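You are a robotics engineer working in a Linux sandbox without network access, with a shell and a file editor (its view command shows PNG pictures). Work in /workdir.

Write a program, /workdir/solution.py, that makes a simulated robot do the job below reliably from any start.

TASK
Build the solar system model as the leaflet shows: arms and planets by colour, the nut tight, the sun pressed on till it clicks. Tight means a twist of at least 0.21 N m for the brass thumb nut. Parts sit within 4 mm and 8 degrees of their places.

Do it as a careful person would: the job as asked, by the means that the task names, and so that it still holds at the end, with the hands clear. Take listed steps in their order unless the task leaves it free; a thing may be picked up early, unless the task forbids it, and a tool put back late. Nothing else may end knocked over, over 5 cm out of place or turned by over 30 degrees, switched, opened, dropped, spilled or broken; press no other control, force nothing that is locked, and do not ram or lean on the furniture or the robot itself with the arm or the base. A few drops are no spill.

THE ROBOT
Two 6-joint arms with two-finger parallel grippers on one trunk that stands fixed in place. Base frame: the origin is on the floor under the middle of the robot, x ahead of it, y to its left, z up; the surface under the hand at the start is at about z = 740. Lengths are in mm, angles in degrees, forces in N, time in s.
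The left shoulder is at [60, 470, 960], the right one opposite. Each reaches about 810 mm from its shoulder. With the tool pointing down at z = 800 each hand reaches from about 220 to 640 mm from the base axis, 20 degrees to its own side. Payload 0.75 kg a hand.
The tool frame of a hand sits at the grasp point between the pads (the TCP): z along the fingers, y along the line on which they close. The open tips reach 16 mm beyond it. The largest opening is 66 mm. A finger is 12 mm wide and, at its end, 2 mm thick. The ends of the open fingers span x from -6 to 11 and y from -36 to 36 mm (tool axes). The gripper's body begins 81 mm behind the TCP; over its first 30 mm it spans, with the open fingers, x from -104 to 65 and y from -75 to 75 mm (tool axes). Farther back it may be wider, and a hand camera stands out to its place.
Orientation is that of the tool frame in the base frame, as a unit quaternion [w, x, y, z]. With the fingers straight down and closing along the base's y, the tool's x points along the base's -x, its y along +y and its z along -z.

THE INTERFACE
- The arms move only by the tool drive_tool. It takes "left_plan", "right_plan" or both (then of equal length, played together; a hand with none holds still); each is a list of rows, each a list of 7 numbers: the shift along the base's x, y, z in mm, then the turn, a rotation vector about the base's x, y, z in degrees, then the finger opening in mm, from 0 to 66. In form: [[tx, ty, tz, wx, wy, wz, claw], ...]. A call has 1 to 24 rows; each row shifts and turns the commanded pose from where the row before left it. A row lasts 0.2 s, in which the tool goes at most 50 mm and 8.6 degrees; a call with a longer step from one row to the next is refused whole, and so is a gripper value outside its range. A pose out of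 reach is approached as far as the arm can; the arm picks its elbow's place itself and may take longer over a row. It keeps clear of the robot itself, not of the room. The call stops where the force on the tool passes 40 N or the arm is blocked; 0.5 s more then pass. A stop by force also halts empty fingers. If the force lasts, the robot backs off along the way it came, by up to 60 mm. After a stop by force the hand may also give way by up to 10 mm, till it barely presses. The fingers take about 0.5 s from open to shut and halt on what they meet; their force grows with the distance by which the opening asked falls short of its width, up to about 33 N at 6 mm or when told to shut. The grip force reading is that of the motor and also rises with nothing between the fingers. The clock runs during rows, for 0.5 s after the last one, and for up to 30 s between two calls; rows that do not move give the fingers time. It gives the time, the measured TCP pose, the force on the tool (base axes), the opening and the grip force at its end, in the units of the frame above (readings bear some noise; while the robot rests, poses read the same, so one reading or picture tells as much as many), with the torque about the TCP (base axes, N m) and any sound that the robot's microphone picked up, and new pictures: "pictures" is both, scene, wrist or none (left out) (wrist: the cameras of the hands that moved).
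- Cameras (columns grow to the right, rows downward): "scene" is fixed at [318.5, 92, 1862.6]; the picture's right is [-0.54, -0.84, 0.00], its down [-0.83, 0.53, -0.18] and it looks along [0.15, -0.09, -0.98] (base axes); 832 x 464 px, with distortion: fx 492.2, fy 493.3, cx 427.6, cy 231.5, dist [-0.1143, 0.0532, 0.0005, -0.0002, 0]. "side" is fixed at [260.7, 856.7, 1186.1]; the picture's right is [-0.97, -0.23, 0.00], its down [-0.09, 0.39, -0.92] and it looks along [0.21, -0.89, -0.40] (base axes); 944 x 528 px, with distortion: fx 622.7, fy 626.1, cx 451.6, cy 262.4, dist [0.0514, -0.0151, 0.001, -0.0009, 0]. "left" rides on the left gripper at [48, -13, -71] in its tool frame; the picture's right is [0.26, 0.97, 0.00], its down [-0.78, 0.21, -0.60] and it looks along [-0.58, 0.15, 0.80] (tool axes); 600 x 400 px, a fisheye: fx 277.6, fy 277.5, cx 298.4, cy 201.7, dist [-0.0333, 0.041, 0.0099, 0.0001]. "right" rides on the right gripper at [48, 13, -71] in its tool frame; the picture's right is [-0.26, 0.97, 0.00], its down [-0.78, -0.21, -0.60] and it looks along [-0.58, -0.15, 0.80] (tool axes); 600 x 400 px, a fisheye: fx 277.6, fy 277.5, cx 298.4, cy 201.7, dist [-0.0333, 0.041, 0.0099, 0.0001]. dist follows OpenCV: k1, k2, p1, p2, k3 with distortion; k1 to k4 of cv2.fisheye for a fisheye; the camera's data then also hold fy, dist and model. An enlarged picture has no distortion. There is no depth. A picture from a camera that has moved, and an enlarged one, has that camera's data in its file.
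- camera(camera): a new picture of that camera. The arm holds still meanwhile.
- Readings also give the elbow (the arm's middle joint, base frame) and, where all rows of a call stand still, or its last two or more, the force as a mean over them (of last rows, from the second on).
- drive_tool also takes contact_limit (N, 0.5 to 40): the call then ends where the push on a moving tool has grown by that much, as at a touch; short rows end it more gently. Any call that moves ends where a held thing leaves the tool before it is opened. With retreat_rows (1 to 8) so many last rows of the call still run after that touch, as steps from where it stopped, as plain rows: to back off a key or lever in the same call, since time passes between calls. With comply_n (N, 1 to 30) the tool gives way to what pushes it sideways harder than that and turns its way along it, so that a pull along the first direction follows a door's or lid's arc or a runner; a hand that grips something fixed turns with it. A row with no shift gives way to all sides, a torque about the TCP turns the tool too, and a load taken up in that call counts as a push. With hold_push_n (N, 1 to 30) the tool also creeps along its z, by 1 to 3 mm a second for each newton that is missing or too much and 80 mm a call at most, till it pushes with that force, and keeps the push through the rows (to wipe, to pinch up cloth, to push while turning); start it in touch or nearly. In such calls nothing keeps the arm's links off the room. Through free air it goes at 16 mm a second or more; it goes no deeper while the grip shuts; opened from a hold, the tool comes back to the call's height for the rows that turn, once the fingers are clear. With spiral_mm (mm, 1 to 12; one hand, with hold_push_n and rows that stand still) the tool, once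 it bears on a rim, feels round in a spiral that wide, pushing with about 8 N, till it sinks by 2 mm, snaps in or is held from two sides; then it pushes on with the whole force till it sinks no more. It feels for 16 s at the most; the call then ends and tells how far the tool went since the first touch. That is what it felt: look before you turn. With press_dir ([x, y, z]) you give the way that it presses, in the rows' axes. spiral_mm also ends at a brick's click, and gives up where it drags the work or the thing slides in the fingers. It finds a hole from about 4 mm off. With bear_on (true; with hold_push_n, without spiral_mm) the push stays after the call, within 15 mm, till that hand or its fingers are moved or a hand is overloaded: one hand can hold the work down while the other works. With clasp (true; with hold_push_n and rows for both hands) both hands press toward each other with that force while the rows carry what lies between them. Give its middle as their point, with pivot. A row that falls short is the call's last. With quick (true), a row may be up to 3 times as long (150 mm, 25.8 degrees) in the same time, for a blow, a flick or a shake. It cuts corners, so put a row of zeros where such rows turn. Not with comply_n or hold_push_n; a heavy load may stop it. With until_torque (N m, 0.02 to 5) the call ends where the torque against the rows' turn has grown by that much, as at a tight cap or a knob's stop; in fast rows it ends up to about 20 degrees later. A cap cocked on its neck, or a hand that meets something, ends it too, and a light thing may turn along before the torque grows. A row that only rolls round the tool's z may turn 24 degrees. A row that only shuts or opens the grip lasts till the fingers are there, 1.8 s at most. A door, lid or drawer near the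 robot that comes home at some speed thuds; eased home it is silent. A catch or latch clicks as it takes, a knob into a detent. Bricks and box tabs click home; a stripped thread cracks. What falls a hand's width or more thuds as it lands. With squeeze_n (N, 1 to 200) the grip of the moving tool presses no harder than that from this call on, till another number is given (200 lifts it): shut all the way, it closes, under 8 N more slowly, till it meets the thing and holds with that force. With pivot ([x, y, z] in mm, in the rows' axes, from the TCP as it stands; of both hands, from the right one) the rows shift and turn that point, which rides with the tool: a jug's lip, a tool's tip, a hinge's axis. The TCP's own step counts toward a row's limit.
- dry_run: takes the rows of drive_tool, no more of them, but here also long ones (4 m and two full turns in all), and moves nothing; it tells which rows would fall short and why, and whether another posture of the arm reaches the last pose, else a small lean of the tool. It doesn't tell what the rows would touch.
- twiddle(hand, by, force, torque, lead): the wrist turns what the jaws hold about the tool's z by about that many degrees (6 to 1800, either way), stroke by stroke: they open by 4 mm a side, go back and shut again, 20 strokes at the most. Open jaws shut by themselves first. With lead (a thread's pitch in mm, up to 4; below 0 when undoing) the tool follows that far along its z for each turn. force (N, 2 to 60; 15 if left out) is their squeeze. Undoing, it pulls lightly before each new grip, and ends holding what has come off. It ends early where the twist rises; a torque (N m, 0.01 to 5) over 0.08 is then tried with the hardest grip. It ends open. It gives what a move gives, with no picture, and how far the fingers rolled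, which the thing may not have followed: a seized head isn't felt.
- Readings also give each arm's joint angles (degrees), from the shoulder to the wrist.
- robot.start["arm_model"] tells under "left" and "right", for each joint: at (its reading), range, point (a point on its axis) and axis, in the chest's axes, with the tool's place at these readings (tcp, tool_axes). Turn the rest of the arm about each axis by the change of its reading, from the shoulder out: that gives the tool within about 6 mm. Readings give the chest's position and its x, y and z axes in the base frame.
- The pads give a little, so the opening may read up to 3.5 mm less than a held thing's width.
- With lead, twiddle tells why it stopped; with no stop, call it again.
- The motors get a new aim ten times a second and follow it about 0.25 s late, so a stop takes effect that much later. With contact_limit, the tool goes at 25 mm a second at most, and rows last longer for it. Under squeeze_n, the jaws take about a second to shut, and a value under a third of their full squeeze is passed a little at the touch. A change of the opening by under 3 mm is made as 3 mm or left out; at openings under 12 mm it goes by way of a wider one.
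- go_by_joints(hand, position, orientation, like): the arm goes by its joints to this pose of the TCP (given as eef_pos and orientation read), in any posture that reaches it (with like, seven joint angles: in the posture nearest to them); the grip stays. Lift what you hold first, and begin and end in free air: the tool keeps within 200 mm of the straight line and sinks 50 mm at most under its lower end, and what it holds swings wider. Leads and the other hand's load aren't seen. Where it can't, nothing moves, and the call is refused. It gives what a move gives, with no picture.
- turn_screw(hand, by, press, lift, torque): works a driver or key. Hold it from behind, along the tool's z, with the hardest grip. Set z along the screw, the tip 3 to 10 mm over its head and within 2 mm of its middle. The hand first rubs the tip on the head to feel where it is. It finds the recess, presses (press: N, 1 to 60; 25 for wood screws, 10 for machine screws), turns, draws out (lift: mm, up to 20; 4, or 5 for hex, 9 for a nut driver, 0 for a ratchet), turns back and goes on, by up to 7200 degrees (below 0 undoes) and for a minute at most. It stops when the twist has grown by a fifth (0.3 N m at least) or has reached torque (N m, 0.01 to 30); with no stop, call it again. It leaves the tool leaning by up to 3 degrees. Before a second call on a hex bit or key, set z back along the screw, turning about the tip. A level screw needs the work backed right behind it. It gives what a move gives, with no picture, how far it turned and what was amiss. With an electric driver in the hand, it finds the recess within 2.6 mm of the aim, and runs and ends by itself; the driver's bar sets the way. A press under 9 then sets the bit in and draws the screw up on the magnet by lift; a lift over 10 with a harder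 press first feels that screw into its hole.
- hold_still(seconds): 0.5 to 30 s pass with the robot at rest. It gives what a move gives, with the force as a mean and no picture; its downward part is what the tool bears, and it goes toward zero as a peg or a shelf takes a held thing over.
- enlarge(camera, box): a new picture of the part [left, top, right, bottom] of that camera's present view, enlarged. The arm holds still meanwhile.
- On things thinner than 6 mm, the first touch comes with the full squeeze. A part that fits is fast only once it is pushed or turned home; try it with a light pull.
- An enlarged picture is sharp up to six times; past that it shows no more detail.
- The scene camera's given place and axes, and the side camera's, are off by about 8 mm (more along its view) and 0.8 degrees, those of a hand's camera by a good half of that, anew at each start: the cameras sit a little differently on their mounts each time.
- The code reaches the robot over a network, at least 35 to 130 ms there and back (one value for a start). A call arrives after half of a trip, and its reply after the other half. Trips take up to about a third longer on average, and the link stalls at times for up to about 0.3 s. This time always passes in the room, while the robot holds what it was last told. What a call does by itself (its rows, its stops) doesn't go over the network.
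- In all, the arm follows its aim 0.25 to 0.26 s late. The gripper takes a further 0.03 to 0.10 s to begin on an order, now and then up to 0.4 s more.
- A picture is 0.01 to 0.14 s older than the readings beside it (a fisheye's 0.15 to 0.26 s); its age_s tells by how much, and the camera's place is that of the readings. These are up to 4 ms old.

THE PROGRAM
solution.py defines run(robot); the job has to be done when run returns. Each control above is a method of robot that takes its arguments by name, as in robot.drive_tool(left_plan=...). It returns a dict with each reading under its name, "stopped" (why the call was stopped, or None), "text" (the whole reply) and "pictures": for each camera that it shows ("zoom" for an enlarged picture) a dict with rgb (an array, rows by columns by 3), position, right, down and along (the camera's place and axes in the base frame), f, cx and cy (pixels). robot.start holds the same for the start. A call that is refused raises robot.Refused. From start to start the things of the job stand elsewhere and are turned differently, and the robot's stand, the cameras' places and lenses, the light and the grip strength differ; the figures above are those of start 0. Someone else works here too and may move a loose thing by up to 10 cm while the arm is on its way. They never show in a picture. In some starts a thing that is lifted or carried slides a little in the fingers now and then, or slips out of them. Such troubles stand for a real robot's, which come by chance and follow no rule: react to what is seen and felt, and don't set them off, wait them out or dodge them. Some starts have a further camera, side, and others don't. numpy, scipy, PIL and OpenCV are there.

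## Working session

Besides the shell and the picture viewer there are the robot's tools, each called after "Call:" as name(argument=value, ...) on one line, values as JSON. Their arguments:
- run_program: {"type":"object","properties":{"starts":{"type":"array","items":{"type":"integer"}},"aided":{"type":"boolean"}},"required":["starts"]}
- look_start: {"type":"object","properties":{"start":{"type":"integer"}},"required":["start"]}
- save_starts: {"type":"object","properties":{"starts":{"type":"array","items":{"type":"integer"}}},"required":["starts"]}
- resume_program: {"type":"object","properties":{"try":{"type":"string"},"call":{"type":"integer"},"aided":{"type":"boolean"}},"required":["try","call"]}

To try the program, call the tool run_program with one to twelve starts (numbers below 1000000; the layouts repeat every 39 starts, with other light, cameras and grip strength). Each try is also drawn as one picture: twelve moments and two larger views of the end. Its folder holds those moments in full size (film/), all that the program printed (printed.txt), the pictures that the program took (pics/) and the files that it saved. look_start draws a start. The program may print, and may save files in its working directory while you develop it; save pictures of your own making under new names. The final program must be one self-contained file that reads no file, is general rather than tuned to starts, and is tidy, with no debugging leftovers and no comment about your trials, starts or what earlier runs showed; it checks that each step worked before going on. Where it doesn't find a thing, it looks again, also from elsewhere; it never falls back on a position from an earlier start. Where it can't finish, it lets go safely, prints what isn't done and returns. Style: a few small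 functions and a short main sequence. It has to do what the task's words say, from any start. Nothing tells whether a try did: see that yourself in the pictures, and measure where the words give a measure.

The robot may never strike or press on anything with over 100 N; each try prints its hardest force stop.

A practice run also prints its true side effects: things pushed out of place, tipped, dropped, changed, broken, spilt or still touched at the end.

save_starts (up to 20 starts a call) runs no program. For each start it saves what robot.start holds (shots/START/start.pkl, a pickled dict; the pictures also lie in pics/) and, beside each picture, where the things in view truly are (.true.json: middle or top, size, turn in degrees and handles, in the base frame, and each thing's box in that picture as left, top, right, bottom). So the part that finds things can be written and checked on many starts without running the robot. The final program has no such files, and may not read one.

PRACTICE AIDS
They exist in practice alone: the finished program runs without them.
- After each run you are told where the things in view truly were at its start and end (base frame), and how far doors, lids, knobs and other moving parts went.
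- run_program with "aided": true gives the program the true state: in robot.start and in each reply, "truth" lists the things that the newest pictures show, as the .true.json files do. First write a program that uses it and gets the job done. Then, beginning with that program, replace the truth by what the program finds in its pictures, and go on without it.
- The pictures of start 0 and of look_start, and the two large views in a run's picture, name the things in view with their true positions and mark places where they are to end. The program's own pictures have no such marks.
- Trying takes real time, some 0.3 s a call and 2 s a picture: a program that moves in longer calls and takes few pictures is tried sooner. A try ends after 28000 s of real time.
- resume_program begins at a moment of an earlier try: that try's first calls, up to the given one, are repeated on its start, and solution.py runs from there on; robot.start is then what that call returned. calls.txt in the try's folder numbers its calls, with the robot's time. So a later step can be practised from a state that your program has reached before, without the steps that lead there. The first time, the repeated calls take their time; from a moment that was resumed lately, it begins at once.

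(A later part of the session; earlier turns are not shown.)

```bash
cd /workdir && ls && wc -l src/*.py dev.py && cat mk && cat dev.py && cat x6.py
```

```text
__pycache__
dev.py
dev0.py
dev1.py
dev2.py
devlib.py
lg
mk
mont.py
pics
py
runs
shots
show.py
solution.py
src
st
start0
sub.py
t1.py
t10.py
t11.py
t12.py
t13.py
t14.py
t15.py
t16.py
t17.py
t18.py
t19.py
t2.py
t20.py
t3.py
t4.py
t5.py
t6.py
t7.py
t8.py
t9.py
tmp
truth.py
x1.py
x2.py
x3.py
x4.py
x5.py
x6.py
x7.py
   134 src/a_math.py
    58 src/b_colour.py
   223 src/b_vision.py
    81 src/c_fit.py
   147 src/d_find.py
   130 src/e_parts.py
   252 src/f_hand.py
    56 src/g_bench.py
   224 src/h_plan.py
   203 src/i_look.py
   266 src/j_skills.py
   124 src/k_site.py
    68 src/l_nut.py
    96 src/m_main.py
    62 dev.py
  2124 total
#!/bin/bash
cd /workdir; cat src/[a-y]_*.py dev.py $1 > solution.py; python3 -m py_compile solution.py


# ---------------------------------------------------------------- dev
import sys, pickle, time, os, traceback
np.set_printoptions(precision=1,suppress=True,linewidth=200)
LOG=None; BENCH=None; T0=time.time(); NV=[0]
def fmt(x):
    if isinstance(x,(float,np.floating)): return '%.2f'%x
    return str(x)
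def note(*a):
    global LOG
    LOG=LOG or open('log.txt','w',buffering=1)
    LOG.write('[%d c%d t%.0f] '%(time.time()-T0,getattr(BENCH,'calls',0),BENCH.readings['time'] if BENCH else 0)+' '.join(map(fmt,a))+'\n')
def brief(x): return f"({x.hand.name} c{x.cost:.1f} p{x.grasp.point.round()} w{x.grasp.width} lean{int(angle((x.T @ x.grasp.G)[:3, 2], -Z))} o{x.opening})"
_call=Bench.call
def call(self,control,**k):
    self.calls=getattr(self,'calls',0)+1
    r=_call(self,control,**k); t=r.get('text','')
    odd=[l for l in t.split('\n') if l and not l.startswith(('time','left','right','chest','stops so far'))]
    if control not in('enlarge','camera') and (r.get('stopped') or odd): note('REPLY',control,r.get('stopped'),' | '.join(odd)[:330])
    return r
Bench.call=call
_swing=Hand.swing
def swing(self,stations,mm=40.,rest=0,**k):
    q0,s0=self.joints(),self.slack.copy(); r=_swing(self,stations,mm,rest,**k)
    if len(stations):
        with open('swings.pkl','ab') as f: pickle.dump((self.name,q0,s0,np.array(stations),self.joints(),mm,rest,self.bench.calls,r['time']),f)
    return r
Hand.swing=swing
_picture=Hand.picture
def keep(v,name='scene'):
    v.n=NV[0]; NV[0]+=1
    d=dict(v.__dict__); d['rgb']=np.clip(v.rgb+.5,0,255).astype(np.uint8); d.pop('cells'); d['hiders']=[s.__dict__ for s in v.hiders]
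    d['parts']={n:p.T for n,p in BENCH.parts.items() if p.local is not None}; d['hand']=name; d['tools']={h.name:h.T for h in BENCH.hands}
    d['rgb']=cv2.imencode('.jpg',d['rgb'][...,::-1],[1,95])[1]; d['carriers']={n:p.carrier.name for n,p in BENCH.parts.items() if p.carrier}
    pickle.dump(d,open(f'v{v.n:03d}.pkl','wb')); note('pic',v.n,d['hand']); return v
def picture(self,*a): return keep(_picture(self,*a),self.name)
Hand.picture=picture
def save(b,tag):
    name=lambda c:None if c is None else c.name
    tag=tag.replace(' ','_')
    pickle.dump(dict(time=b.readings['time'],q=[h.joints() for h in b.hands],slack=[h.slack for h in b.hands],edge=b.edge,space=b.space,site=b.site,aim=[h.aim for h in b.hands],hands={h.name:(h.flaws,h.cast,h.opening,name(h.held)) for h in b.hands},
        parts={n:(name(p.carrier),p.local,tuple(p.grasp) if getattr(p,'grasp',None) else None) for n,p in b.parts.items()}),open(f'state_{tag}.pkl','wb')); note('STATE',tag)
def restore(b,f):
    d=pickle.load(open(f,'rb')); b.edge=d['edge']; b.space=d.get('space'); b.site=d.get('site'); al={**b.parts,**{h.name:h for h in b.hands},None:None}
    for h in b.hands: fl,h.cast,h.opening,held=d['hands'][h.name]; h.set_flaws(fl); h.held=al[held]
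    for n,(c,l,g) in d['parts'].items(): p=b.parts[n]; p.carrier,p.local,p.grasp=al[c],l,Grasp(*g) if g else None
def resume(b):
    import glob
    for f in sorted(glob.glob('../*/state_*.pkl'))[::-1]:
        d=pickle.load(open(f,'rb'))
        if abs(d.get('time',-9)-b.readings['time'])<3 and np.abs(np.array(d['q'])-[h.joints() for h in b.hands]).max()<3:
            restore(b,f); note('RESUMED',f)
            for h,s in zip(b.hands,d['slack']): h.slack=s
            return True
def run(robot):
    global BENCH
    BENCH=Bench(robot)
    try: experiment(BENCH)
    except Hopeless as e: note('HOPELESS',e); print('HOPELESS',e)
    except Exception: note(traceback.format_exc()); print("EXC")
    import resource; note('cpu',time.process_time(),'rss',resource.getrusage(0).ru_maxrss//1000)
def experiment(b):
    restore(b,'../026_start0/state_nut_on.pkl'); L,R=b.hands
    for n in ('jupiter arm','mars arm'): b.parts[n].local=b.parts[n].carrier=None
    p=b.parts['nut']; h=R; goal=p.goal
    h.drive([np.r_[0,0,1,0,0,0]]*8); h.drive([np.r_[0,0,-1,0,0,0]]*20,contact_limit=.5)
    h.line_to(pose(12*Z)@h.T); insert(h,5,p.stroke-7); let_go(h,6); withdraw(h); check_seat(h,p); save(b,'nut')
    persist(b,tighten); save(b,'tight')
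    locate_base(b)
    for n in 'sun earth venus mercury neptune uranus saturn ring'.split():
        b.snags=[]
        try: persist(b,install,b.parts[n]); save(b,n)
        except Trouble: pass
```

```bash
cd /workdir && cat src/a_math.py src/b_colour.py src/b_vision.py src/c_fit.py
```

```text
import copy
from collections import namedtuple

import cv2
import numpy as np
from scipy.linalg import block_diag
from scipy.ndimage import gaussian_filter
from scipy.spatial import ConvexHull
from scipy.spatial.distance import cdist
from scipy.spatial.transform import Rotation

# ---------------------------------------------------------------- geometry
X, Y, Z = np.eye(3)


def unit(v):
    v = np.asarray(v, float)
    return v / np.maximum(np.linalg.norm(v, axis=-1, keepdims=True), 1e-9)


def norm(v):
    return float(np.linalg.norm(v))


def rot(v):
    """Rotation matrix of a rotation vector in degrees."""
    return cv2.Rodrigues(np.radians(np.asarray(v, float)))[0]


def rotvec(R):
    return Rotation.from_matrix(R[:3, :3]).as_rotvec(degrees=True)


def pose(p=(0, 0, 0), R=np.eye(3)):
    T = np.eye(4)
    T[:3, :3], T[:3, 3] = R, p
    return T


def poses(p, R):
    """Many poses at once."""
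    T = np.tile(np.eye(4), (len(R), 1, 1))
    T[:, :3, :3], T[:, :3, 3] = R, p
    return T


def turn(v):
    return pose(R=rot(v))


def inv(T):
    return pose(-T[:3, :3].T @ T[:3, 3], T[:3, :3].T)


def at(T, points):
    return np.asarray(points, float) @ T[:3, :3].T + T[:3, 3]


def axes(z, x):
    """Right-handed frame with this z axis and its x axis as near to x as can be."""
    z = unit(z)
    y = unit(np.cross(z, x))
    return np.stack(np.broadcast_arrays(np.cross(y, z), y, z), -1)


def heading(degrees):
    return np.array([np.cos(np.radians(degrees)), np.sin(np.radians(degrees)), 0.])


def bearing(v):
    return float(np.degrees(np.arctan2(v[1], v[0])))


def angle(a, b):
    return np.degrees(np.arccos(np.clip((unit(a) * unit(b)).sum(-1), -1, 1)))


def wrap(degrees):
    return (degrees + 180.) % 360. - 180.


def nudge(T, d):
    """T shifted by d[:3] and turned about its own origin by d[3:], both in the outer frame's axes."""
    return pose(T[:3, 3] + d[:3], rot(d[3:6]) @ T[:3, :3])


def gap_between(A, B):
    """The nudge that takes pose A to pose B."""
    return np.r_[B[:3, 3] - A[:3, 3], rotvec(B[:3, :3] @ A[:3, :3].T)]


# ---------------------------------------------------------------- kinematics
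SIDE = {'left': -1, 'right': 1}
UPPER, FORE, HAND, ELBOW_SET = 305.9, 300., 199.6, 11.31
Q_LOW = np.array([-120, -95, 22, -165, 10, -171.])
Q_HIGH = np.array([120, 68, 150, 165, 122, 171.])


def shoulder(hand):
    return np.array([60., -470. * SIDE[hand], 960.])


def links(hand, q, flaws=[np.eye(4)] * 6):
    """The frames of the six joints and of the tool; flaws shift and turn each joint out of its place."""
    s, T, frames = SIDE[hand], pose(shoulder(hand)), []
    turns = (s * q[0] * Z, (q[1] + ELBOW_SET) * Y, (q[2] - ELBOW_SET) * Y, s * q[3] * Z, q[4] * Y, s * q[5] * Z)
    for flaw, turned, length in zip(flaws, turns, (0, UPPER, FORE, 0, 0, HAND)):
        frames.append(T @ flaw @ turn(turned))
        T = frames[-1] @ pose(length * Z)
    return frames + [T]


def forward(hand, q):
    return links(hand, q)[-1]


def inverse(hand, T):
    """Joint angles for tool poses, with the elbow up and the wrist not flipped; the arm is stretched for those out of reach."""
    s = SIDE[hand]
    x, y, z = np.moveaxis(T[..., :3, 3] - HAND * T[..., :3, 2] - shoulder(hand), -1, 0)
    c = np.clip((x * x + y * y + z * z - UPPER ** 2 - FORE ** 2) / (2 * UPPER * FORE), -1, 1)
    swing, bend = np.arctan2(y, x), np.arccos(c)
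    lift = np.arctan2(np.hypot(x, y), z) - np.arctan2(FORE * np.sin(bend), UPPER + FORE * c)
    back = Rotation.from_euler('zy', -np.stack([swing, lift + bend], -1).reshape(-1, 2)).as_matrix()
    M = back.reshape(T[..., :3, :3].shape) @ T[..., :3, :3]
    q = [s * swing, lift, bend, s * np.arctan2(M[..., 1, 2], M[..., 0, 2]), np.arccos(np.clip(M[..., 2, 2], -1, 1)),
         s * np.arctan2(M[..., 2, 1], -M[..., 2, 0])]
    return np.degrees(np.stack(q, -1)) + [0, -ELBOW_SET, ELBOW_SET, 0, 0, 0]


def strain(q):
    """How awkward postures are: the nearer a joint is to its limit the more, and infinitely so beyond it."""
    room = np.minimum(q - Q_LOW, Q_HIGH - q)
    return np.where(room.min(-1) > 0, 2 * np.exp(-np.abs(room) / 9).sum(-1), np.inf)


# ---------------------------------------------------------------- colours
# Each paint: its colour in good light, how much it may gleam, and how common it is in a picture.
PAINTS = {
    'table': ((196, 183, 160), .02, 8), 'wood': ((216, 180, 122), .02, 8), 'black': ((34, 33, 33), .02, 2),
    'floor': ((150, 75, 48), .03, 1), 'navy': ((34, 44, 92), .06, 1), 'brass': ((160, 118, 22), .03, 1),
    'brown': ((140, 82, 46), .02, 1), 'sun': ((236, 168, 20), .03, 1), 'grey': ((120, 120, 126), .15, 1),
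    'white': ((222, 218, 216), .08, 1), 'blue': ((32, 82, 172), .15, 1), 'red': ((190, 34, 40), .15, 1),
    'orange': ((226, 114, 46), .15, 1), 'yellow': ((212, 180, 48), .15, 1), 'teal': ((36, 160, 154), .15, 1),
    'purple': ((112, 60, 170), .15, 1), 'hole': ((44, 34, 20), .0, .2), 'stone': ((134, 131, 128), .1, .3),
    'rust': ((178, 54, 38), .1, .5), 'amber': ((208, 126, 50), .05, .5), 'gold': ((200, 164, 44), .08, .5)}
PAINT = {name: i for i, name in enumerate([*PAINTS, 'unknown'])}
UNKNOWN = PAINT['unknown']
PALE = [PAINT[name] for name in ('grey', 'white', 'stone')]
BINS = np.array([72, 72, 14])
RANDOM = np.random.default_rng(0)


def tint(rgb):
    """Red and blue against green, and the brightness, all as logarithms."""
    logs = np.log(rgb + 6.)
    return np.stack([logs[..., 0] - logs[..., 1], logs[..., 2] - logs[..., 1], logs.max(-1)], -1)


def colour_cell(rgb):
    t = tint(rgb)
    place = np.concatenate([.5 + np.arcsinh(t[..., :2] / .3) / 6, (t[..., 2:] - 2.8) / 2.8], -1)
    return np.clip(place * BINS, 0, BINS - 1).astype(np.int32) @ np.array([BINS[1] * BINS[2], BINS[2], 1], np.int32)


def paint_beliefs(n=100000):
    """For each paint and each cell of the colour space: the belief that a pixel shows that paint, where it is looked for."""
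    odds = []
    for colour, gleam, _ in PAINTS.values():
        shade = np.exp(RANDOM.triangular(-2.6, -.1, .7, (n, 1)))
        white = shade * RANDOM.exponential(1, (n, 1)) * RANDOM.choice([.006, gleam, 4 * gleam], (n, 1), p=[.67, .25, .08])
        light = shade * (np.array(colour) / 255 * RANDOM.normal(1, .022, (n, 3))) ** 2.2 + white
        rgb = np.clip(255 * light ** (1 / 2.2) + RANDOM.normal(0, 1.5, (n, 3)), 0, 255)
        counts = np.bincount(colour_cell(rgb), minlength=BINS.prod()).reshape(BINS) / n
        odds.append((.9 * gaussian_filter(counts, .6) + .1 * gaussian_filter(counts, (2.5, 2.5, 1))).ravel())
    odds, weight = np.array(odds), np.array([[paint[2]] for paint in PAINTS.values()])
    beliefs = 6 * odds / ((odds * weight).sum(0) + (6 - weight) * odds + 1e-5)
    return np.vstack([beliefs, 0 * beliefs[0]]).astype(np.float32)


BELIEF = paint_beliefs()


def white_balance(rgb, cast):
    """The colour cast of a picture, told from the table in it; the cast given is kept where little of the table shows."""
    t = tint(rgb[::4, ::4].reshape(-1, 3))
    t = t[(t[:, 2] > 4.5) & (t[:, 2] < 5.5), :2] - tint(np.array(PAINTS['table'][0]))[:2]
    found = cast
    for width in (.06, .04, .03):
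        near = np.exp(-.5 * ((t - found) ** 2).sum(1) / width ** 2)
        found = (near @ t + 300 * cast) / (near.sum() + 300)
    return found


# ---------------------------------------------------------------- pictures
class View:
    """A picture with its lens and the pose T of its camera (x right, y down, z along the view)."""

    def __init__(self, picture, cast=np.zeros(2)):
        self.rgb = cv2.GaussianBlur(picture['rgb'].astype(np.float32), (0, 0), .9)
        self.cast = white_balance(self.rgb, cast)
        self.cells = colour_cell(self.rgb * np.exp(-np.insert(self.cast, 1, 0)).astype(np.float32))
        self.size = np.array(self.rgb.shape[1::-1])
        self.f = np.array([picture['f'], picture.get('fy', picture['f'])])
        self.c = np.array([picture['cx'], picture['cy']])
        self.lens, self.k = picture.get('model'), picture.get('dist')
        self.T = self.told = pose(picture['position'], axes(picture['along'], picture['right']))
        self.hiders, self.slack = [], .7

    def shifted(self, pixels):
        view = copy.copy(self)
        view.c = self.c + pixels
        return view

    def pixels(self, points):
        p = at(inv(self.T), points)
        xy = p[..., :2] / np.maximum(p[..., 2:], 1.)
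        r = np.maximum(np.linalg.norm(xy, axis=-1, keepdims=True), 1e-9)
        return xy * self._bend(r) / r * self.f + self.c

    def rays(self, pixels):
        xy = (np.asarray(pixels, float) - self.c) / self.f
        r = np.maximum(np.linalg.norm(xy, axis=-1, keepdims=True), 1e-9)
        table = np.tan(np.linspace(0, 1.45, 400))
        xy = xy / r * (np.interp(r, self._bend(table), table) if self.lens else r)
        return unit(np.concatenate([xy, np.ones_like(r)], -1)) @ self.T[:3, :3].T

    def _bend(self, r):
        if self.lens == 'fisheye':
            t = np.arctan(r)
            return t * (1 + sum(k * t ** (2 * i + 2) for i, k in enumerate(self.k)))
        if self.lens:
            s = np.minimum(r, 1.2) ** 2
            return r * (1 + self.k[0] * s + self.k[1] * s * s)
        return r

    def on_level(self, pixels, z):
        d = self.rays(pixels)
        return self.T[:3, 3] + d * (z - self.T[2, 3]) / np.minimum(d[..., 2:], -1e-3)

    def cell(self, pixels):
        u, v = np.moveaxis(np.clip(pixels + .5, 0, self.size - 1).astype(int), -1, 0)
        return self.cells[v, u]

    def inside(self, pixels, margin=2):
        return ((pixels > margin) & (pixels < self.size - 1 - margin)).all(-1)


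def sample(image, pixels):
    """Values of an image at an array of sub-pixel places."""
    flat = pixels.reshape(-1, 2).astype(np.float32)
    padded = np.pad(flat, ((0, 1024 - len(flat) % 1024), (0, 0))).reshape(-1, 1024, 2)
    out = cv2.remap(image, padded, None, cv2.INTER_LINEAR, borderMode=cv2.BORDER_REPLICATE)
    return out.reshape(-1, *image.shape[2:])[:len(flat)].reshape(pixels.shape[:-1] + image.shape[2:])


# ---------------------------------------------------------------- solids
class Solid:
    """A box, an upright cylinder or a ball, with its half sizes, in the frame T of a part."""

    def __init__(self, kind, T, half, colour):
        self.kind, self.T, self.half, self.colour = kind, T, np.array(half, float), colour

    def moved(self, T):
        solid = copy.copy(self)
        solid.T = T @ self.T
        return solid

    def hit(self, eye, rays):
        """Distance to the first hit of each ray (inf for a miss), and the surface normal there."""
        o, d, h = at(inv(self.T), eye), rays @ self.T[:3, :3], self.half
        d = np.where(np.abs(d) < 1e-9, 1e-9, d)
        near, far = np.minimum((-h - o) / d, (h - o) / d), np.maximum((-h - o) / d, (h - o) / d)
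        curved = {'box': 0, 'rod': 2, 'ball': 3}[self.kind]
        if curved:
            a, b = (d[:, :curved] ** 2).sum(1), d[:, :curved] @ o[:curved]
            square = b * b - a * (o[:curved] @ o[:curved] - h[0] ** 2)
            root = np.sqrt(np.maximum(square, 0))
            near[:, :curved] = np.where(square > 0, (-b - root) / a, 1e9)[:, None]
            far[:, :curved] = ((-b + root) / a)[:, None]
        t, face = near.max(1), near.argmax(1)
        normal = -np.sign(d) * np.eye(3)[face]
        if curved:
            radial = (o + d * t[:, None]) * (np.arange(3) < curved) / h[0]
            normal = np.where((face < curved)[:, None], radial, normal)
        return np.where((t < far.min(1)) & (t > 0), t, np.inf), normal @ self.T[:3, :3].T

    def distance(self, points):
        p = np.abs(at(inv(self.T), points))
        if self.kind == 'ball':
            return np.linalg.norm(p, axis=-1) - self.half[0]
        if self.kind == 'rod':
            p = np.stack([np.hypot(p[..., 0], p[..., 1]), p[..., 2]], -1)
        out = p - self.half[-p.shape[-1]:]
        return np.linalg.norm(np.maximum(out, 0), axis=-1) + np.minimum(out.max(-1), 0)

    def edges(self, eye, step):
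        """Points and tangents, about a step apart, on all lines that may show as edges from the eye."""
        o, h = at(inv(self.T), eye), self.half
        lines, circles = [], []
        if self.kind == 'box':
            for i in range(3):
                a, b, c = np.roll(np.diag(h), -i, 0)
                lines += [(s * b + t * c, a) for s in (-1, 1) for t in (-1, 1) if h[i] > .2 and (h[2] > .2 or i == 2 or (s, t)[1 - i] > 0)]
        elif self.kind == 'rod':
            circles = [(s * h[2] * Z, h[0], np.eye(3)) for s in ((-1, 1) if h[2] > .2 else (1,))]
            if h[2] > .2 and norm(o[:2]) > 1.1 * h[0]:
                spread = np.degrees(np.arccos(h[0] / norm(o[:2])))
                lines = [(h[0] * heading(bearing(o) + s * spread), h[2] * Z) for s in (-1, 1)]
        elif norm(o) > h[0]:
            k = (h[0] / norm(o)) ** 2
            circles = [(o * k, h[0] * np.sqrt(1 - k), axes(o, [.3, .5, .8]))]
        P, D = [np.zeros((0, 3))], [np.zeros((0, 3))]
        for middle, reach in lines:
            n = int(np.clip(2 * norm(reach) / step, 2, 40))
            P.append(middle + ((np.arange(n) + 1.) / (n + 1) * 2 - 1)[:, None] * reach)
            D.append(np.tile(unit(reach), (n, 1)))
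        for middle, radius, R in circles:
            t = np.linspace(0, 2 * np.pi, int(np.clip(6.3 * radius / step, 10, 90)), endpoint=False)[:, None]
            P.append(middle + radius * (np.cos(t) * R[:, 0] + np.sin(t) * R[:, 1]))
            D.append(np.cos(t) * R[:, 1] - np.sin(t) * R[:, 0])
        return at(self.T, np.vstack(P)), np.vstack(D) @ self.T[:3, :3].T


class Hull(Solid):
    """The convex hull of some corners."""

    def __init__(self, corners, colour):
        middle = corners.mean(0)
        super().__init__('hull', pose(middle), np.abs(corners - middle).max(0), colour)
        planes = np.unique(ConvexHull(corners - middle).equations.round(4), axis=0)
        self.normals, self.offsets = planes[:, :3], planes[:, 3]

    def hit(self, eye, rays):
        slope = rays @ self.T[:3, :3] @ self.normals.T + 1e-12
        t = -(self.normals @ at(inv(self.T), eye) + self.offsets) / slope
        near, far = np.where(slope < 0, t, -np.inf), np.where(slope > 0, t, np.inf).min(1)
        t = near.max(1)
        return np.where((t < far) & (t > 0), t, np.inf), self.normals[near.argmax(1)] @ self.T[:3, :3].T

    def distance(self, points):
        return (at(inv(self.T), points) @ self.normals.T + self.offsets).max(-1)


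class Room:
    """Solids to keep clear of."""

    def __init__(self, solids):
        self.solids = [s for s in solids if s.half[2] > .2]
        self.middles = np.array([s.T[:3, 3] for s in self.solids])
        self.bounds = np.array([norm(s.half) for s in self.solids])

    def clearance(self, points, radii, far):
        """The least distance between the solids and balls about the points; told up to far."""
        near = cdist(self.middles, points) - radii - self.bounds[:, None] < far
        return min([far] + [(self.solids[i].distance(points[near[i]]) - radii[near[i]]).min() for i in np.flatnonzero(near.any(1))])


def box(low, high, colour, T=np.eye(4)):
    low, high = np.array(low, float), np.array(high, float)
    return Solid('box', T @ pose((low + high) / 2), (high - low) / 2, colour)


def rod(radius, z0, z1, colour, x=0., y=0.):
    return Solid('rod', pose([x, y, (z0 + z1) / 2]), [radius, radius, (z1 - z0) / 2], colour)


def ball(radius, z, colour):
    return Solid('ball', pose([0, 0, z]), [radius] * 3, colour)


def placed(solids, T):
    return [s.moved(T) for s in solids]


def cast(solids, eye, rays):
    """Which solid each ray meets first (-1 for none), how far off, and the normal there."""
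    offsets = np.array([s.T[:3, 3] for s in solids]) - eye
    wide = (offsets ** 2).sum(1) - (offsets @ rays.T).max(1, initial=0) ** 2 > [s.half @ s.half for s in solids]
    hits = [(np.full(len(rays), np.inf), rays) if missed else s.hit(eye, rays) for s, missed in zip(solids, wide)]
    t = np.array([h[0] for h in hits])
    first, rows = t.argmin(0), np.arange(len(rays))
    depth = t[first, rows]
    return np.where(np.isfinite(depth), first, -1), depth, np.array([h[1] for h in hits])[first, rows]


def paints_seen(solids, first, normals):
    """The paints that rays meet. Grey and white take the colour of the light from the table where they do not face up."""
    paints = np.array([PAINT[s.colour] for s in solids] + [UNKNOWN])[first]
    return np.where(np.isin(paints, PALE) & (normals[:, 2] < .45), UNKNOWN, paints)


def outline(view, solids, T, hiders=(), spacing=7.):
    """The edges of a part at pose T that show in a view: points in the part's frame, their pixels,
    normals in the picture, and the colours on the near and the far side of each normal."""
    eye, world = view.T[:3, 3], placed(solids, T)
    found = [s.edges(eye, spacing * norm(s.T[:3, 3] - eye) / view.f[0]) for s in world]
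    P, D = (np.vstack([f[i] for f in found]) for i in (0, 1))
    owner = np.repeat(np.arange(len(world)), [len(f[0]) for f in found])
    uv = view.pixels(P)
    along = view.pixels(P + .1 * D) - uv
    keep = view.inside(uv, 4) & ((P - eye) @ view.T[:3, 2] > 20)
    keep &= np.linalg.norm(along, axis=1) > .025 * view.f[0] / np.linalg.norm(P - eye, axis=1)
    P, uv, owner, n = P[keep], uv[keep], owner[keep], unit(along[keep]) @ [[0, 1], [-1, 0]]
    world = world + list(hiders) + view.hiders
    reach = np.linalg.norm(P - eye, axis=1)
    (i, di, ni), (j, dj, nj) = (cast(world, eye, view.rays(uv + s * .6 * n)) for s in (-1, 1))
    di, dj = np.minimum(di, 1e5), np.minimum(dj, 1e5)
    slack = 1.5 + 4 * reach / view.f[0]
    own = ((i == owner) | (j == owner)) & (np.minimum(di, dj) > reach - slack - 2)
    a, b = paints_seen(world, i, ni), paints_seen(world, j, nj)
    colours = np.array([s.colour for s in world] + [''])
    differ = (colours[i] != colours[j]) | ((ni * nj).sum(1) < .7) | (np.abs(di - dj) > 2 * slack + 2)
    keep = own & differ
    return at(inv(T), P[keep]), uv[keep], n[keep], a[keep], b[keep]


# ---------------------------------------------------------------- fitting a part to its edges
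def edge_score(near, far, a, b):
    """How well the colour cells on the two sides of a place speak for an edge between the paints a and b."""
    a, b = a[:, None], b[:, None]
    contrast = np.maximum(BELIEF[a, near] - BELIEF[a, far], BELIEF[b, far] - BELIEF[b, near])
    crease = np.where(a == UNKNOWN, .6, np.minimum(BELIEF[a, near], BELIEF[a, far]))
    return np.clip(.15 + np.where(a == b, .75 * crease, 1.5 * contrast), .1, 1)


def scan(view, uv, n, a, b, reach):
    """Along each normal, the offsets and strengths of the three likeliest places of its edge."""
    s = np.arange(-reach - 3, reach + 4.)
    line = uv[:, None] + s[:, None] * n[:, None]
    side = (n @ [[0, 1], [-1, 0]])[:, None]
    c = sum(sample(view.rgb, line + k * side) for k in (-1.5, 0, 1.5)) / 3
    step = np.linalg.norm(c[:, 2:] - c[:, :-2], axis=2)
    before, here, after = step[:, 1:-3], step[:, 2:-2], step[:, 3:-1]
    offset = s[3:-3] + np.clip((before - after) / np.minimum(2 * (before - 2 * here + after), -1e-6), -.5, .5)
    strength = here ** 2 / (here ** 2 + (5 + .05 * c[:, 3:-3].mean(2)) ** 2) * ((here >= before) & (here > after))
    cells = view.cell(line)
    strength = strength * edge_score(cells[:, :-6], cells[:, 6:], a, b) * view.inside(line[:, 3:-3])
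    best = np.argsort(-strength, axis=1)[:, :3]
    return np.take_along_axis(offset, best, 1), np.take_along_axis(strength, best, 1)


def slide(view, solids, T, hiders, reach):
    """T shifted across the line of sight to where the outline matches best, within reach (mm)."""
    P, uv, n, a, b = outline(view, solids, T, hiders, 12.)
    if len(P) < 8:
        return T, 0.
    middle = at(T, P.mean(0))
    distance = norm(middle - view.T[:3, 3])
    radius = reach * view.f[0] / distance
    step = max(2., radius / 16)
    g = np.arange(-int(radius / step), int(radius / step) + 1) * step
    shifts = np.array([(u, v) for u in g for v in g if np.hypot(u, v) <= radius])
    image = cv2.GaussianBlur(view.rgb, (0, 0), step / 2)
    places = uv[:, None] + shifts
    near, far = (sample(image, places + s * step * n[:, None]) for s in (-1, 1))
    d = np.linalg.norm(far - near, axis=2)
    score = d / (d + 10 + .1 * (near + far).mean(2)) * edge_score(*(view.cell(places + s * step * n[:, None]) for s in (-1, 1)), a, b) * view.inside(places)
    score = score.mean(0) * (1 - .15 * (shifts ** 2).sum(1) / radius ** 2)
    ray = view.rays(view.pixels(middle) + shifts[score.argmax()])
    return pose(T[:3, 3] + view.T[:3, 3] + distance * ray - middle, T[:3, :3]), float(score.max())


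def matches(view, solids, T, hiders, reach):
    """A part's edges near pose T in a view: the offsets and strengths of the picture's edges beside them,
    and how each moves with a nudge of the pose and with a shift of the picture."""
    P, uv, n, a, b = outline(view, solids, T, hiders)
    moves = [((view.pixels(at(nudge(T, d), P)) - uv) * n).sum(1) / .01 for d in .01 * np.eye(6)]
    return (*scan(view, uv, n, a, b, reach), np.column_stack(moves), n)


def fit(views, solids, T, prior, hiders=(), reaches=(10, 7, 4, 3), about=None):
    """The pose near T that lays a part's outline on the edges in the views, each of which may be off by its slack.
    prior is the covariance of the pose about T. Returns the pose, its covariance, the share of the outline found,
    and the views as shifted."""
    about, size = T if about is None else about, 6 + 2 * len(views)
    slack = [view.slack * view.f[0] / norm(view.T[:3, 3] - T[:3, 3]) for view in views]
    stiffness = np.linalg.inv(block_diag(prior, np.diag(np.repeat(slack, 2) ** 2)))
    shift = np.zeros((len(views), 2))
    for reach in reaches:
        seen = [matches(view.shifted(s), solids, T, hiders, reach) for view, s in zip(views, shift)]
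        offset, strength, moves = (np.vstack([m[i] for m in seen]) for i in range(3))
        J, step = np.hstack([moves, block_diag(*[m[3] for m in seen])]), np.zeros(size)
        pull = stiffness @ np.r_[gap_between(T, about), -shift.ravel()]
        for sigma in np.maximum(reach / np.array([1.5, 2, 2, 3, 3, 4, 4]), 1):
            w = strength * np.exp(-.5 * ((offset - (J @ step)[:, None]) / sigma) ** 2)
            w /= (w.sum(1, keepdims=True) + .12) * (sigma ** 2 + 5)
            H = stiffness + (J.T * w.sum(1)) @ J
            step = np.linalg.solve(H, pull + J.T @ (w * offset).sum(1))
        T, shift = nudge(T, step), shift + step[6:].reshape(-1, 2)
    found = (strength * np.exp(-.5 * ((offset - (J @ step)[:, None]) / 1.5) ** 2)).max(1)
    return T, np.linalg.inv(H)[:6, :6], found.sum() / (len(found) + 3), [v.shifted(s) for v, s in zip(views, shift)]


def spread(mm, degrees):
    return np.diag(np.r_[np.broadcast_to(mm, 3), np.broadcast_to(degrees, 3)] ** 2.)
```

```bash
cd /workdir && cat src/d_find.py src/e_parts.py src/g_bench.py
```

```text
# ---------------------------------------------------------------- finding a part anywhere in a picture
Match = namedtuple('Match', 'T score')


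def cloud(solids, low, high, n):
    """n random points whose distance from the surface of the solids lies between low (inside) and high (outside)."""
    points = np.vstack([at(s.T, RANDOM.uniform(-1, 1, (int(40 * n * s.half.max() ** .5), 3)) * (s.half + max(high, 0)))
                        for s in solids])
    depth = np.min([s.distance(points) for s in solids], 0)
    return RANDOM.permutation(points[(depth > low) & (depth < high)])[:n]


def glance(views, part, guesses):
    """A quick score for each of many poses: the part's paints inside it, none around it, and resting on the table."""
    points = np.einsum('nij,kj->nki', guesses[:, :3, :3], np.vstack([part.core, part.halo])) + guesses[:, None, :3, 3]
    paints = np.r_[part.core_paints, [PAINT[part.colour]] * len(part.halo)]
    weights = np.r_[np.full(len(part.core), 1 / len(part.core)), np.full(len(part.halo), -.5 / len(part.halo))]
    score = 0.
    for view in views:
        uv = view.pixels(points)
        score = score + (BELIEF[paints, view.cell(uv)] * view.inside(uv)) @ weights / len(views)
    lowest = points[:, :len(part.core), 2].min(1) - TABLE
    return score - .01 * np.maximum(-lowest - 2, 0) - .001 * np.maximum(lowest - 14, 0)


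def spots(view, part, where, count):
    """Places on the table's level under each patch of the part's colour that is of a likely size."""
    count, label, stats, middles = cv2.connectedComponentsWithStats((BELIEF[PAINT[part.colour]][view.cells] > .5).view(np.uint8))
    places = view.on_level(middles, TABLE + 20)
    area = stats[:, 4] * (np.linalg.norm(places - view.T[:3, 3], axis=1) / view.f[0]) ** 2 / part.area
    likely = np.abs(np.log(area + 1e-9)) + 9 * ~where(places)
    return [RANDOM.choice(np.argwhere(label == i)[:, ::-1], 600) for i in np.argsort(likely)[:count] if i and likely[i] < 2.3]


def seeds(view, part, pixels):
    """Random resting poses of the part that each cover one of the pixels: on the table or a board, or less often higher up."""
    n = len(pixels)
    R = Rotation.from_rotvec(RANDOM.uniform(0, 2 * np.pi, (n, 1)) * Z).as_matrix() @ RANDOM.choice(part.rests, n)
    core = np.einsum('nij,kj->nki', R, part.core[part.core_paints == PAINT[part.colour]])
    point = core[np.arange(n), RANDOM.integers(0, core.shape[1], n)]
    height = TABLE + RANDOM.uniform(1, RANDOM.choice([13, 13, 28, 55], n)) + point[:, 2] - core[..., 2].min(1)
    return poses(view.on_level(pixels, height[:, None]) - point, R)


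def distinct(part, guesses, scores, count, apart=15):
    """The best-scoring poses that differ from one another."""
    marks = np.einsum('nij,kj->nki', guesses[:, :3, :3], part.marks) + guesses[:, None, :3, 3]
    chosen, scores = [], scores.copy()
    while len(chosen) < count and scores.max() > -1:
        chosen.append(scores.argmax())
        scores[np.linalg.norm(marks - marks[chosen[-1]], axis=2).max(1) < apart] = -1
    return guesses[chosen]


def climb(views, part, guesses):
    """Each pose improved by random steps of falling size; returns the poses and their scores."""
    n, tries = len(guesses), 30
    for size in (1, 1, .7, .7, .5, .5, .35, .25):
        step = RANDOM.normal(0, size, (n, tries, 6)) * (RANDOM.random((n, tries, 6)) < .5) * (np.arange(tries) > 0)[:, None]
        turns = Rotation.from_rotvec((step[..., 3:] * part.wobble).reshape(-1, 3), degrees=True).as_matrix()
        trial = np.repeat(guesses @ pose(part.middle), tries, 0)
        trial[:, :3, 3] += 4 * step[..., :3].reshape(-1, 3)
        trial[:, :3, :3] = trial[:, :3, :3] @ turns
        trial = trial @ pose(-part.middle)
        scores = glance(views, part, trial).reshape(n, tries)
        guesses = trial.reshape(n, tries, 4, 4)[np.arange(n), scores.argmax(1)]
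    return guesses, scores.max(1)


def overlap(views, part, T, hiders=()):
    """How well the part's paints in the views cover its drawing at pose T and no more, from 0 to 1."""
    both, either = 0., 1e-6
    for view in views:
        uv = view.pixels(at(T, part.halo))
        low, high = uv.min(0), uv.max(0)
        low, high = low - .15 * (high - low).max(), high + .15 * (high - low).max()
        grid = np.stack(np.meshgrid(*np.linspace(low, high, 60).T), -1).reshape(-1, 2)
        grid = grid[view.inside(grid)]
        if len(grid):
            world = placed(part.solids, T) + list(hiders) + view.hiders
            first, _, normals = cast(world, view.T[:3, 3], view.rays(grid))
            paints, cells = paints_seen(world, first, normals), view.cell(grid)
            own = (first < len(part.solids)) & (paints != UNKNOWN)
            both += BELIEF[paints[own], cells[own]].sum()
            either += own.sum() + (BELIEF[PAINT[part.colour], cells[first < 0]] ** 2).sum()
    return both / either


def about_middle(part, T, mm, degrees):
    """Covariance of a pose that may be off by so much at the part's middle, and turned about it."""
    J = np.eye(6)
    J[:3, 3:] = np.radians(np.cross(np.eye(3), T[:3, :3] @ part.middle))
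    return J @ spread(mm, degrees) @ J.T


def reaches(views, T, mm):
    """How many pixels far to look for edges in each round of a fit that may begin so many mm off."""
    first = np.clip(max(mm * v.f[0] / norm(v.T[:3, 3] - T[:3, 3]) for v in views), 4, 24)
    return np.geomspace(first, 3, 3 + int(first / 6)).round()


def refine(views, part, T, prior, hiders=(), reach=2.):
    """The part's outline fitted to the views from within reach (mm)."""
    T, _, share, views = fit(views, part.solids, T, prior, hiders, reaches(views, T, reach))
    return Match(T, share * overlap(views, part, T, hiders))


def variants(views, part, T, hiders):
    """The likeliest poses that leave the part's main solid where it is, told by its lesser solids."""
    guesses = T @ pose(part.middle) @ part.spins @ pose(-part.middle)
    lesser = part.solids[0].distance(part.core) > 1
    points = (np.einsum('nij,kj->nki', guesses[:, :3, :3], part.core[lesser]) + guesses[:, None, :3, 3]).reshape(-1, 3)
    paints, scores = np.tile(part.core_paints[lesser], len(guesses)), -.3 * np.maximum(TABLE - 3 - points[:, 2], 0)
    for view in views:
        eye, uv = view.T[:3, 3], view.pixels(points)
        first, depth, _ = cast(placed(part.solids[:1], T) + list(hiders) + view.hiders, eye, unit(points - eye))
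        shows = (depth > np.linalg.norm(points - eye, axis=1)) & ((first != 0) | (paints != PAINT[part.colour]))
        scores += (BELIEF[paints, view.cell(uv)] - .35) * shows * view.inside(uv)
    scores = scores.reshape(len(guesses), -1).sum(1) / (20 * len(views)) + .03 * guesses[:, 2, 2]
    return distinct(part, guesses, np.maximum(scores, -.99), 3)


def best_fits(views, part, guesses, hiders, count=2):
    """The best pose of the part near each of so many of the likeliest guesses, with its score; the best comes first."""
    guesses, scores = climb(views, part, distinct(part, guesses, glance(views, part, guesses), 5 * count, 25))
    found = []
    for T in distinct(part, guesses, scores, count, 25):
        T = fit(views, part.solids[:1], T, about_middle(part, T, 4, 12), hiders, reaches(views, T, 3.))[0]
        found.append(max((refine(views, part, T, about_middle(part, T, 3, 15), hiders) for T in variants(views, part, T, hiders)),
                         key=lambda match: match.score))
    return sorted(found, key=lambda match: -match.score)


def find(views, part, where, hiders=(), count=2):
    """The likeliest poses of a part in the views among the places allowed."""
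    guesses = [seeds(view, part, pixels) for view in views for pixels in spots(view, part, where, count + 3)]
    return best_fits(views, part, np.vstack(guesses), hiders, count) if guesses else []


def track(views, part, T, prior, hiders=()):
    """The pose of a part that is thought to be at T, but may have slid or turned by much more than the prior says."""
    near = refine(views, part, T, prior, hiders, 3.)
    guesses = np.array([nudge(T, step) for step in RANDOM.multivariate_normal(np.zeros(6), 25 * prior, 800)])
    far = [match for match in best_fits(views, part, guesses, hiders) if part.turned(match.T, T) < 60]
    return far[0] if far and far[0].score > 1.2 * near.score + .02 else near


# ---------------------------------------------------------------- the parts
TABLE = 740.
HUB_TOP, POST_TOP, SOCKET_RING, BAR, PEG, PIN, STEM, BOSS, NUT = 40., 108., 31., 10., 15., 14., 15.4, 22., 14.
PROUD = {'nut': 7.5, 'sun': 3.}  # how far over their seats these parts stay until they are screwed or pressed down
PLANETS = {  # colour of the arm and of the ball, length of the arm, radius of the ball; in their order round the base
    'mercury': ('grey', 'stone', 53, 9), 'venus': ('white', 'white', 66, 12), 'earth': ('blue', 'blue', 79, 12.5),
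    'mars': ('red', 'rust', 92, 10.5), 'jupiter': ('orange', 'amber', 107, 23), 'saturn': ('yellow', 'gold', 123, 19),
    'uranus': ('teal', 'teal', 139, 16), 'neptune': ('purple', 'purple', 155, 15.5)}

# Where a part can be gripped: between two of its points, so wide, closing along the axes marked, with the fingers leaning
# so freely from its upright, and with that point so far along the fingers (from the deepest hold to the slightest).
Handle = namedtuple('Handle', 'start end width closing lean depths cost')


class Part:
    """A part's shape, the ways in which it may rest and be gripped, its seat in the model and where it is now.
    It goes down on to its seat by its stroke. Its crown is the level and the gap at which fingertips can press on it."""

    def __init__(self, name, kind, solids, handles=(), rests=((0, 0, 0),), on=None, seat=np.eye(4), stroke=0., crown=None):
        self.name, self.kind, self.solids, self.colour = name, kind, solids, solids[0].colour
        self.handles, self.rests, self.on, self.seat = handles, np.array([rot(r) for r in rests]), on, seat
        self.stroke, self.crown, self.proud = stroke, crown, PROUD.get(kind, 0.)
        self.carrier, self.local, self.grasp, self.grasps, self.misses = None, None, None, [], []
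        self.foot = min(s.T[2, 3] - s.half[2] for s in solids) * Z
        painted = [s for s in solids if s.colour != 'unknown']
        cores = [cloud([s], -2.5, -min(.8, s.half[2] / 2), 50 if s is solids[0] else 12) for s in painted]
        for hole in solids[-1:] * (kind in ('ring', 'nut')):
            cores[0] = cores[0][np.hypot(*cores[0][:, :2].T) > hole.half[0] + 1]
        self.core = np.vstack(cores)
        self.core_paints = np.repeat([PAINT[s.colour] for s in painted], [len(c) for c in cores])
        self.halo, self.skin = cloud(solids, 3, 6, 60), cloud(solids, -.5, 0, 240)
        self.middle, half = solids[0].T[:3, 3], solids[0].half
        self.size = np.linalg.norm(self.skin - self.middle, axis=1).max()
        self.area = 3.5 * half[0] * half[1]
        self.marks = self.middle + np.diag([half[0] * (kind in ('arm', 'base')), 0, 30])
        self.spins = spins(kind)
        self.wobble = np.minimum(250 / np.array([max(half[1:]), max(half[::2]), max(half[:2])]), 15)

    @property
    def T(self):
        return self.carrier.T @ self.local if self.carrier else self.local

    @property
    def centre(self):
        return at(self.T, self.middle)

    @property
    def goal(self):
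        return self.on.T @ self.seat

    @property
    def seated(self):
        return self.carrier is self.on

    def turned(self, A, B):
        """By how many degrees two poses of the part differ, in the ways that show."""
        return norm(rotvec(inv(A) @ B)) if self.kind == 'arm' else angle(A[:3, 2], B[:3, 2])

    def offset(self, goal):
        """How far the part's foot is from where it is at the goal."""
        return at(self.T, self.foot) - at(goal, self.foot)

    def rise(self, goal):
        """How high the part stands over its goal; infinitely high if it is not in line with it."""
        offset = self.offset(goal)
        return offset[2] if norm(offset[:2]) < 4 and offset[2] > -5 and self.turned(self.T, goal) < 20 else np.inf

    def put(self, T, carrier=None):
        """Notes the part's pose, and the hand or the part that it moves with."""
        self.carrier, self.local = carrier, inv(carrier.T) @ T if carrier else T


def spins(kind):
    """Turns about a part's middle that leave its main solid as it is."""
    if kind == 'arm':
        return np.array([turn(flip * Z) @ turn(roll * X) for flip in (0, 180) for roll in range(0, 360, 15)])
    if kind in ('ball', 'sun'):
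        return np.array([turn(tilt * heading(way)) for tilt in range(0, 180, 12)
                         for way in np.arange(0, 360, 12 / np.sin(np.radians(tilt + .1)))])
    return np.array([turn(way * Z) for way in (range(0, 360, 5) if kind == 'base' else [0])])


def make_base():
    solids = [rod(79.2, 0, 18, 'navy'), rod(46, 18, HUB_TOP, 'wood'), rod(3.8, HUB_TOP, POST_TOP - 1.5, 'unknown')]
    for i, (colour, *_) in enumerate(PLANETS.values()):
        solids += placed([box([-5.28, -5.28, HUB_TOP], [5.28, 5.28, HUB_TOP + .05], 'hole', pose(SOCKET_RING * X)),
                          rod(10.07, 18, 18.05, colour, 61.45)], turn(45 * i * Z))
    return Part('base', 'base', solids, [Handle(64 * Z, 72 * Z, 8, X + Y, .4, (6, 10), 0)])


def make_arm(name, colour, length, base, index):
    solids = [box([-5.8, -5.85, 0], [length - 6.2, 5.85, 9.8], colour), box([-5, -5, -15], [5, 5, 0], colour),
              rod(2.75, 9.8, 23.5, 'brass', length - 12)]
    near, far = np.array([2, 0, BAR / 2]), np.array([length - 14, 0, BAR / 2])
    handles = [Handle(near, near + 22 * X, 12, Y, .4, (10.5, 14), 0), Handle(near, far, 12, Y, .6, (10.5, 14), .2),
               Handle(near, far, BAR, Z, 1, (10.5, 14), .2), Handle(-9 * Z, -11 * Z, 10, X, 9, (10.5, 14), 1)]
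    return Part(name + ' arm', 'arm', solids, handles, [(0, 0, 0), (0, 5, 0), (90, 0, 0), (-90, 0, 0)],
                base, turn(45 * index * Z) @ pose([SOCKET_RING, 0, HUB_TOP]), PEG, (BAR, 2))


def make_ball(name, kind, colour, radius, stem, on, foot, stroke, more=()):
    reach = radius + STEM
    lying = np.degrees(np.arccos(radius / np.hypot(reach, stem)) + np.arctan2(stem, reach))
    solids = [ball(radius - .4, 0, colour), rod(stem, -reach, -.8 * radius, colour), *more]
    handles = [Handle(0 * Z, 0 * Z, 2 * radius, X + Y + .1 * Z, .6, (5, 9), 0)] * 3
    handles += [Handle((4 - reach) * Z, (8 - reach) * Z, 2 * stem, X + Y, 9, (9, 13), .5)]
    return Part(name, kind, solids, handles, [(0, 0, 0), (0, 0, 0), (lying, 0, 0), (lying, 0, 0), (115, 0, 0), (160, 0, 0)],
                on, pose(foot + reach * Z), stroke, (.9 * radius, .85 * radius))


def make_parts():
    base = make_base()
    parts = [base]
    for i, (name, (colour, paint, length, radius)) in enumerate(PLANETS.items()):
        arm = make_arm(name, colour, length, base, i)
        ledge = [rod(21.5, -5, -2, paint)] * (name == 'saturn')
        parts += [arm, make_ball(name, 'ball', paint, radius, 6.25, arm, [length - 12, 0, BAR], PIN, ledge)]
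    clamp = HUB_TOP + BAR
    parts += [make_ball('sun', 'sun', 'sun', 28, 8, base, (POST_TOP - 16) * Z, 16),
              Part('clamp disc', 'disc', [rod(39.5, 0, 3.5, 'navy'), rod(11, 3.5, BOSS, 'navy'), rod(4.3, BOSS, BOSS + .05, 'unknown')],
                   [Handle(13 * Z, 15 * Z, 22, X + Y, .3, (8, 11), 0)], on=base, seat=pose(clamp * Z), stroke=POST_TOP - clamp, crown=(3.5, 40)),
              Part('nut', 'nut', [rod(14.7, 4, NUT, 'brass'), rod(8.7, 0, 4, 'brass'), rod(4.1, NUT, NUT + .05, 'unknown')],
                   [Handle(9 * Z, 9 * Z, 29.4, X + Y, 0, (9, 10), 0)], on=base, seat=pose((clamp + BOSS) * Z), stroke=POST_TOP - clamp - BOSS),
              Part('ring', 'ring', [rod(29, 0, 4, 'brown'), rod(19.5, 4, 4.05, 'unknown')],
                   [Handle(2 * Z, 2 * Z, 58, X + Y, .15, (12, 14), 0)], seat=pose(-2 * Z), stroke=16, crown=(4, 46))]
    parts = {part.name: part for part in parts}
    parts['ring'].on = parts['saturn']
    return parts


# ---------------------------------------------------------------- the robot at its table
CLUTTER = TABLE + 75  # whatever lies loose on the table or the boards stays below this level


class Bench:
    """The robot with its two hands, and all that is known of the parts on the table."""

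    def __init__(self, robot):
        self.robot, self.readings = robot, robot.start
        self.hands = [Hand(self, name) for name in SIDE]
        self.parts = make_parts()
        self.base, self.site, self.edge, self.space = self.parts['base'], None, 210., None
        self.snags, self.clicks = [], 0

    def call(self, control, **arguments):
        try:
            reply = getattr(self.robot, control)(**arguments)
        except self.robot.Refused as refusal:
            raise Trouble(f'the robot refused a move: {refusal}')
        if 'left_eef_pos' in reply:
            self.readings = reply
        self.clicks += any('heard' in line and 'click' in line for line in reply['text'].splitlines())
        return reply

    def free_hand(self, point):
        """The empty hand that is best placed for a point."""
        return min((hand for hand in self.hands if not hand.held), key=lambda hand: norm(shoulder(hand.name) - point))

    def solids(self, *but):
        return [s for part in self.parts.values() if part not in but and part.local is not None for s in placed(part.solids, part.T)]

    def loose(self):
        return [part for part in self.parts.values() if part.on and not part.carrier and part.local is not None]

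    def model(self):
        """The base and the parts that are seated on it."""
        return [part for part in self.parts.values() if part.seated]

    def fitted(self):
        """The solids of the seated parts, in the base's frame."""
        return [s for part in self.model()[1:] for s in placed(part.solids, inv(self.base.T) @ part.T)]

    def walls(self):
        """The robot's own stand, and the back of the table, where the leaflet leans."""
        return [box([-300, -700, 0], [155, 700, 840], 'black'),
                box([0, -700, -50], [300, 700, 280], 'unknown', pose([self.edge + 430, 0, TABLE], rot(30 * Y)))]

    def room(self, hand, more=()):
        """All that a hand has to keep clear of on its way."""
        clutter = box([self.edge, -700, 0], [1000, 700, CLUTTER], 'unknown')
        return Room(self.solids(hand.held) + self.walls() + hand.other.solids() + [clutter, *more])

    def on_table(self, places):
        return (places[:, 0] > self.edge - 30) & (places[:, 0] < self.edge + 450) & (np.abs(places[:, 1]) < 640)
```

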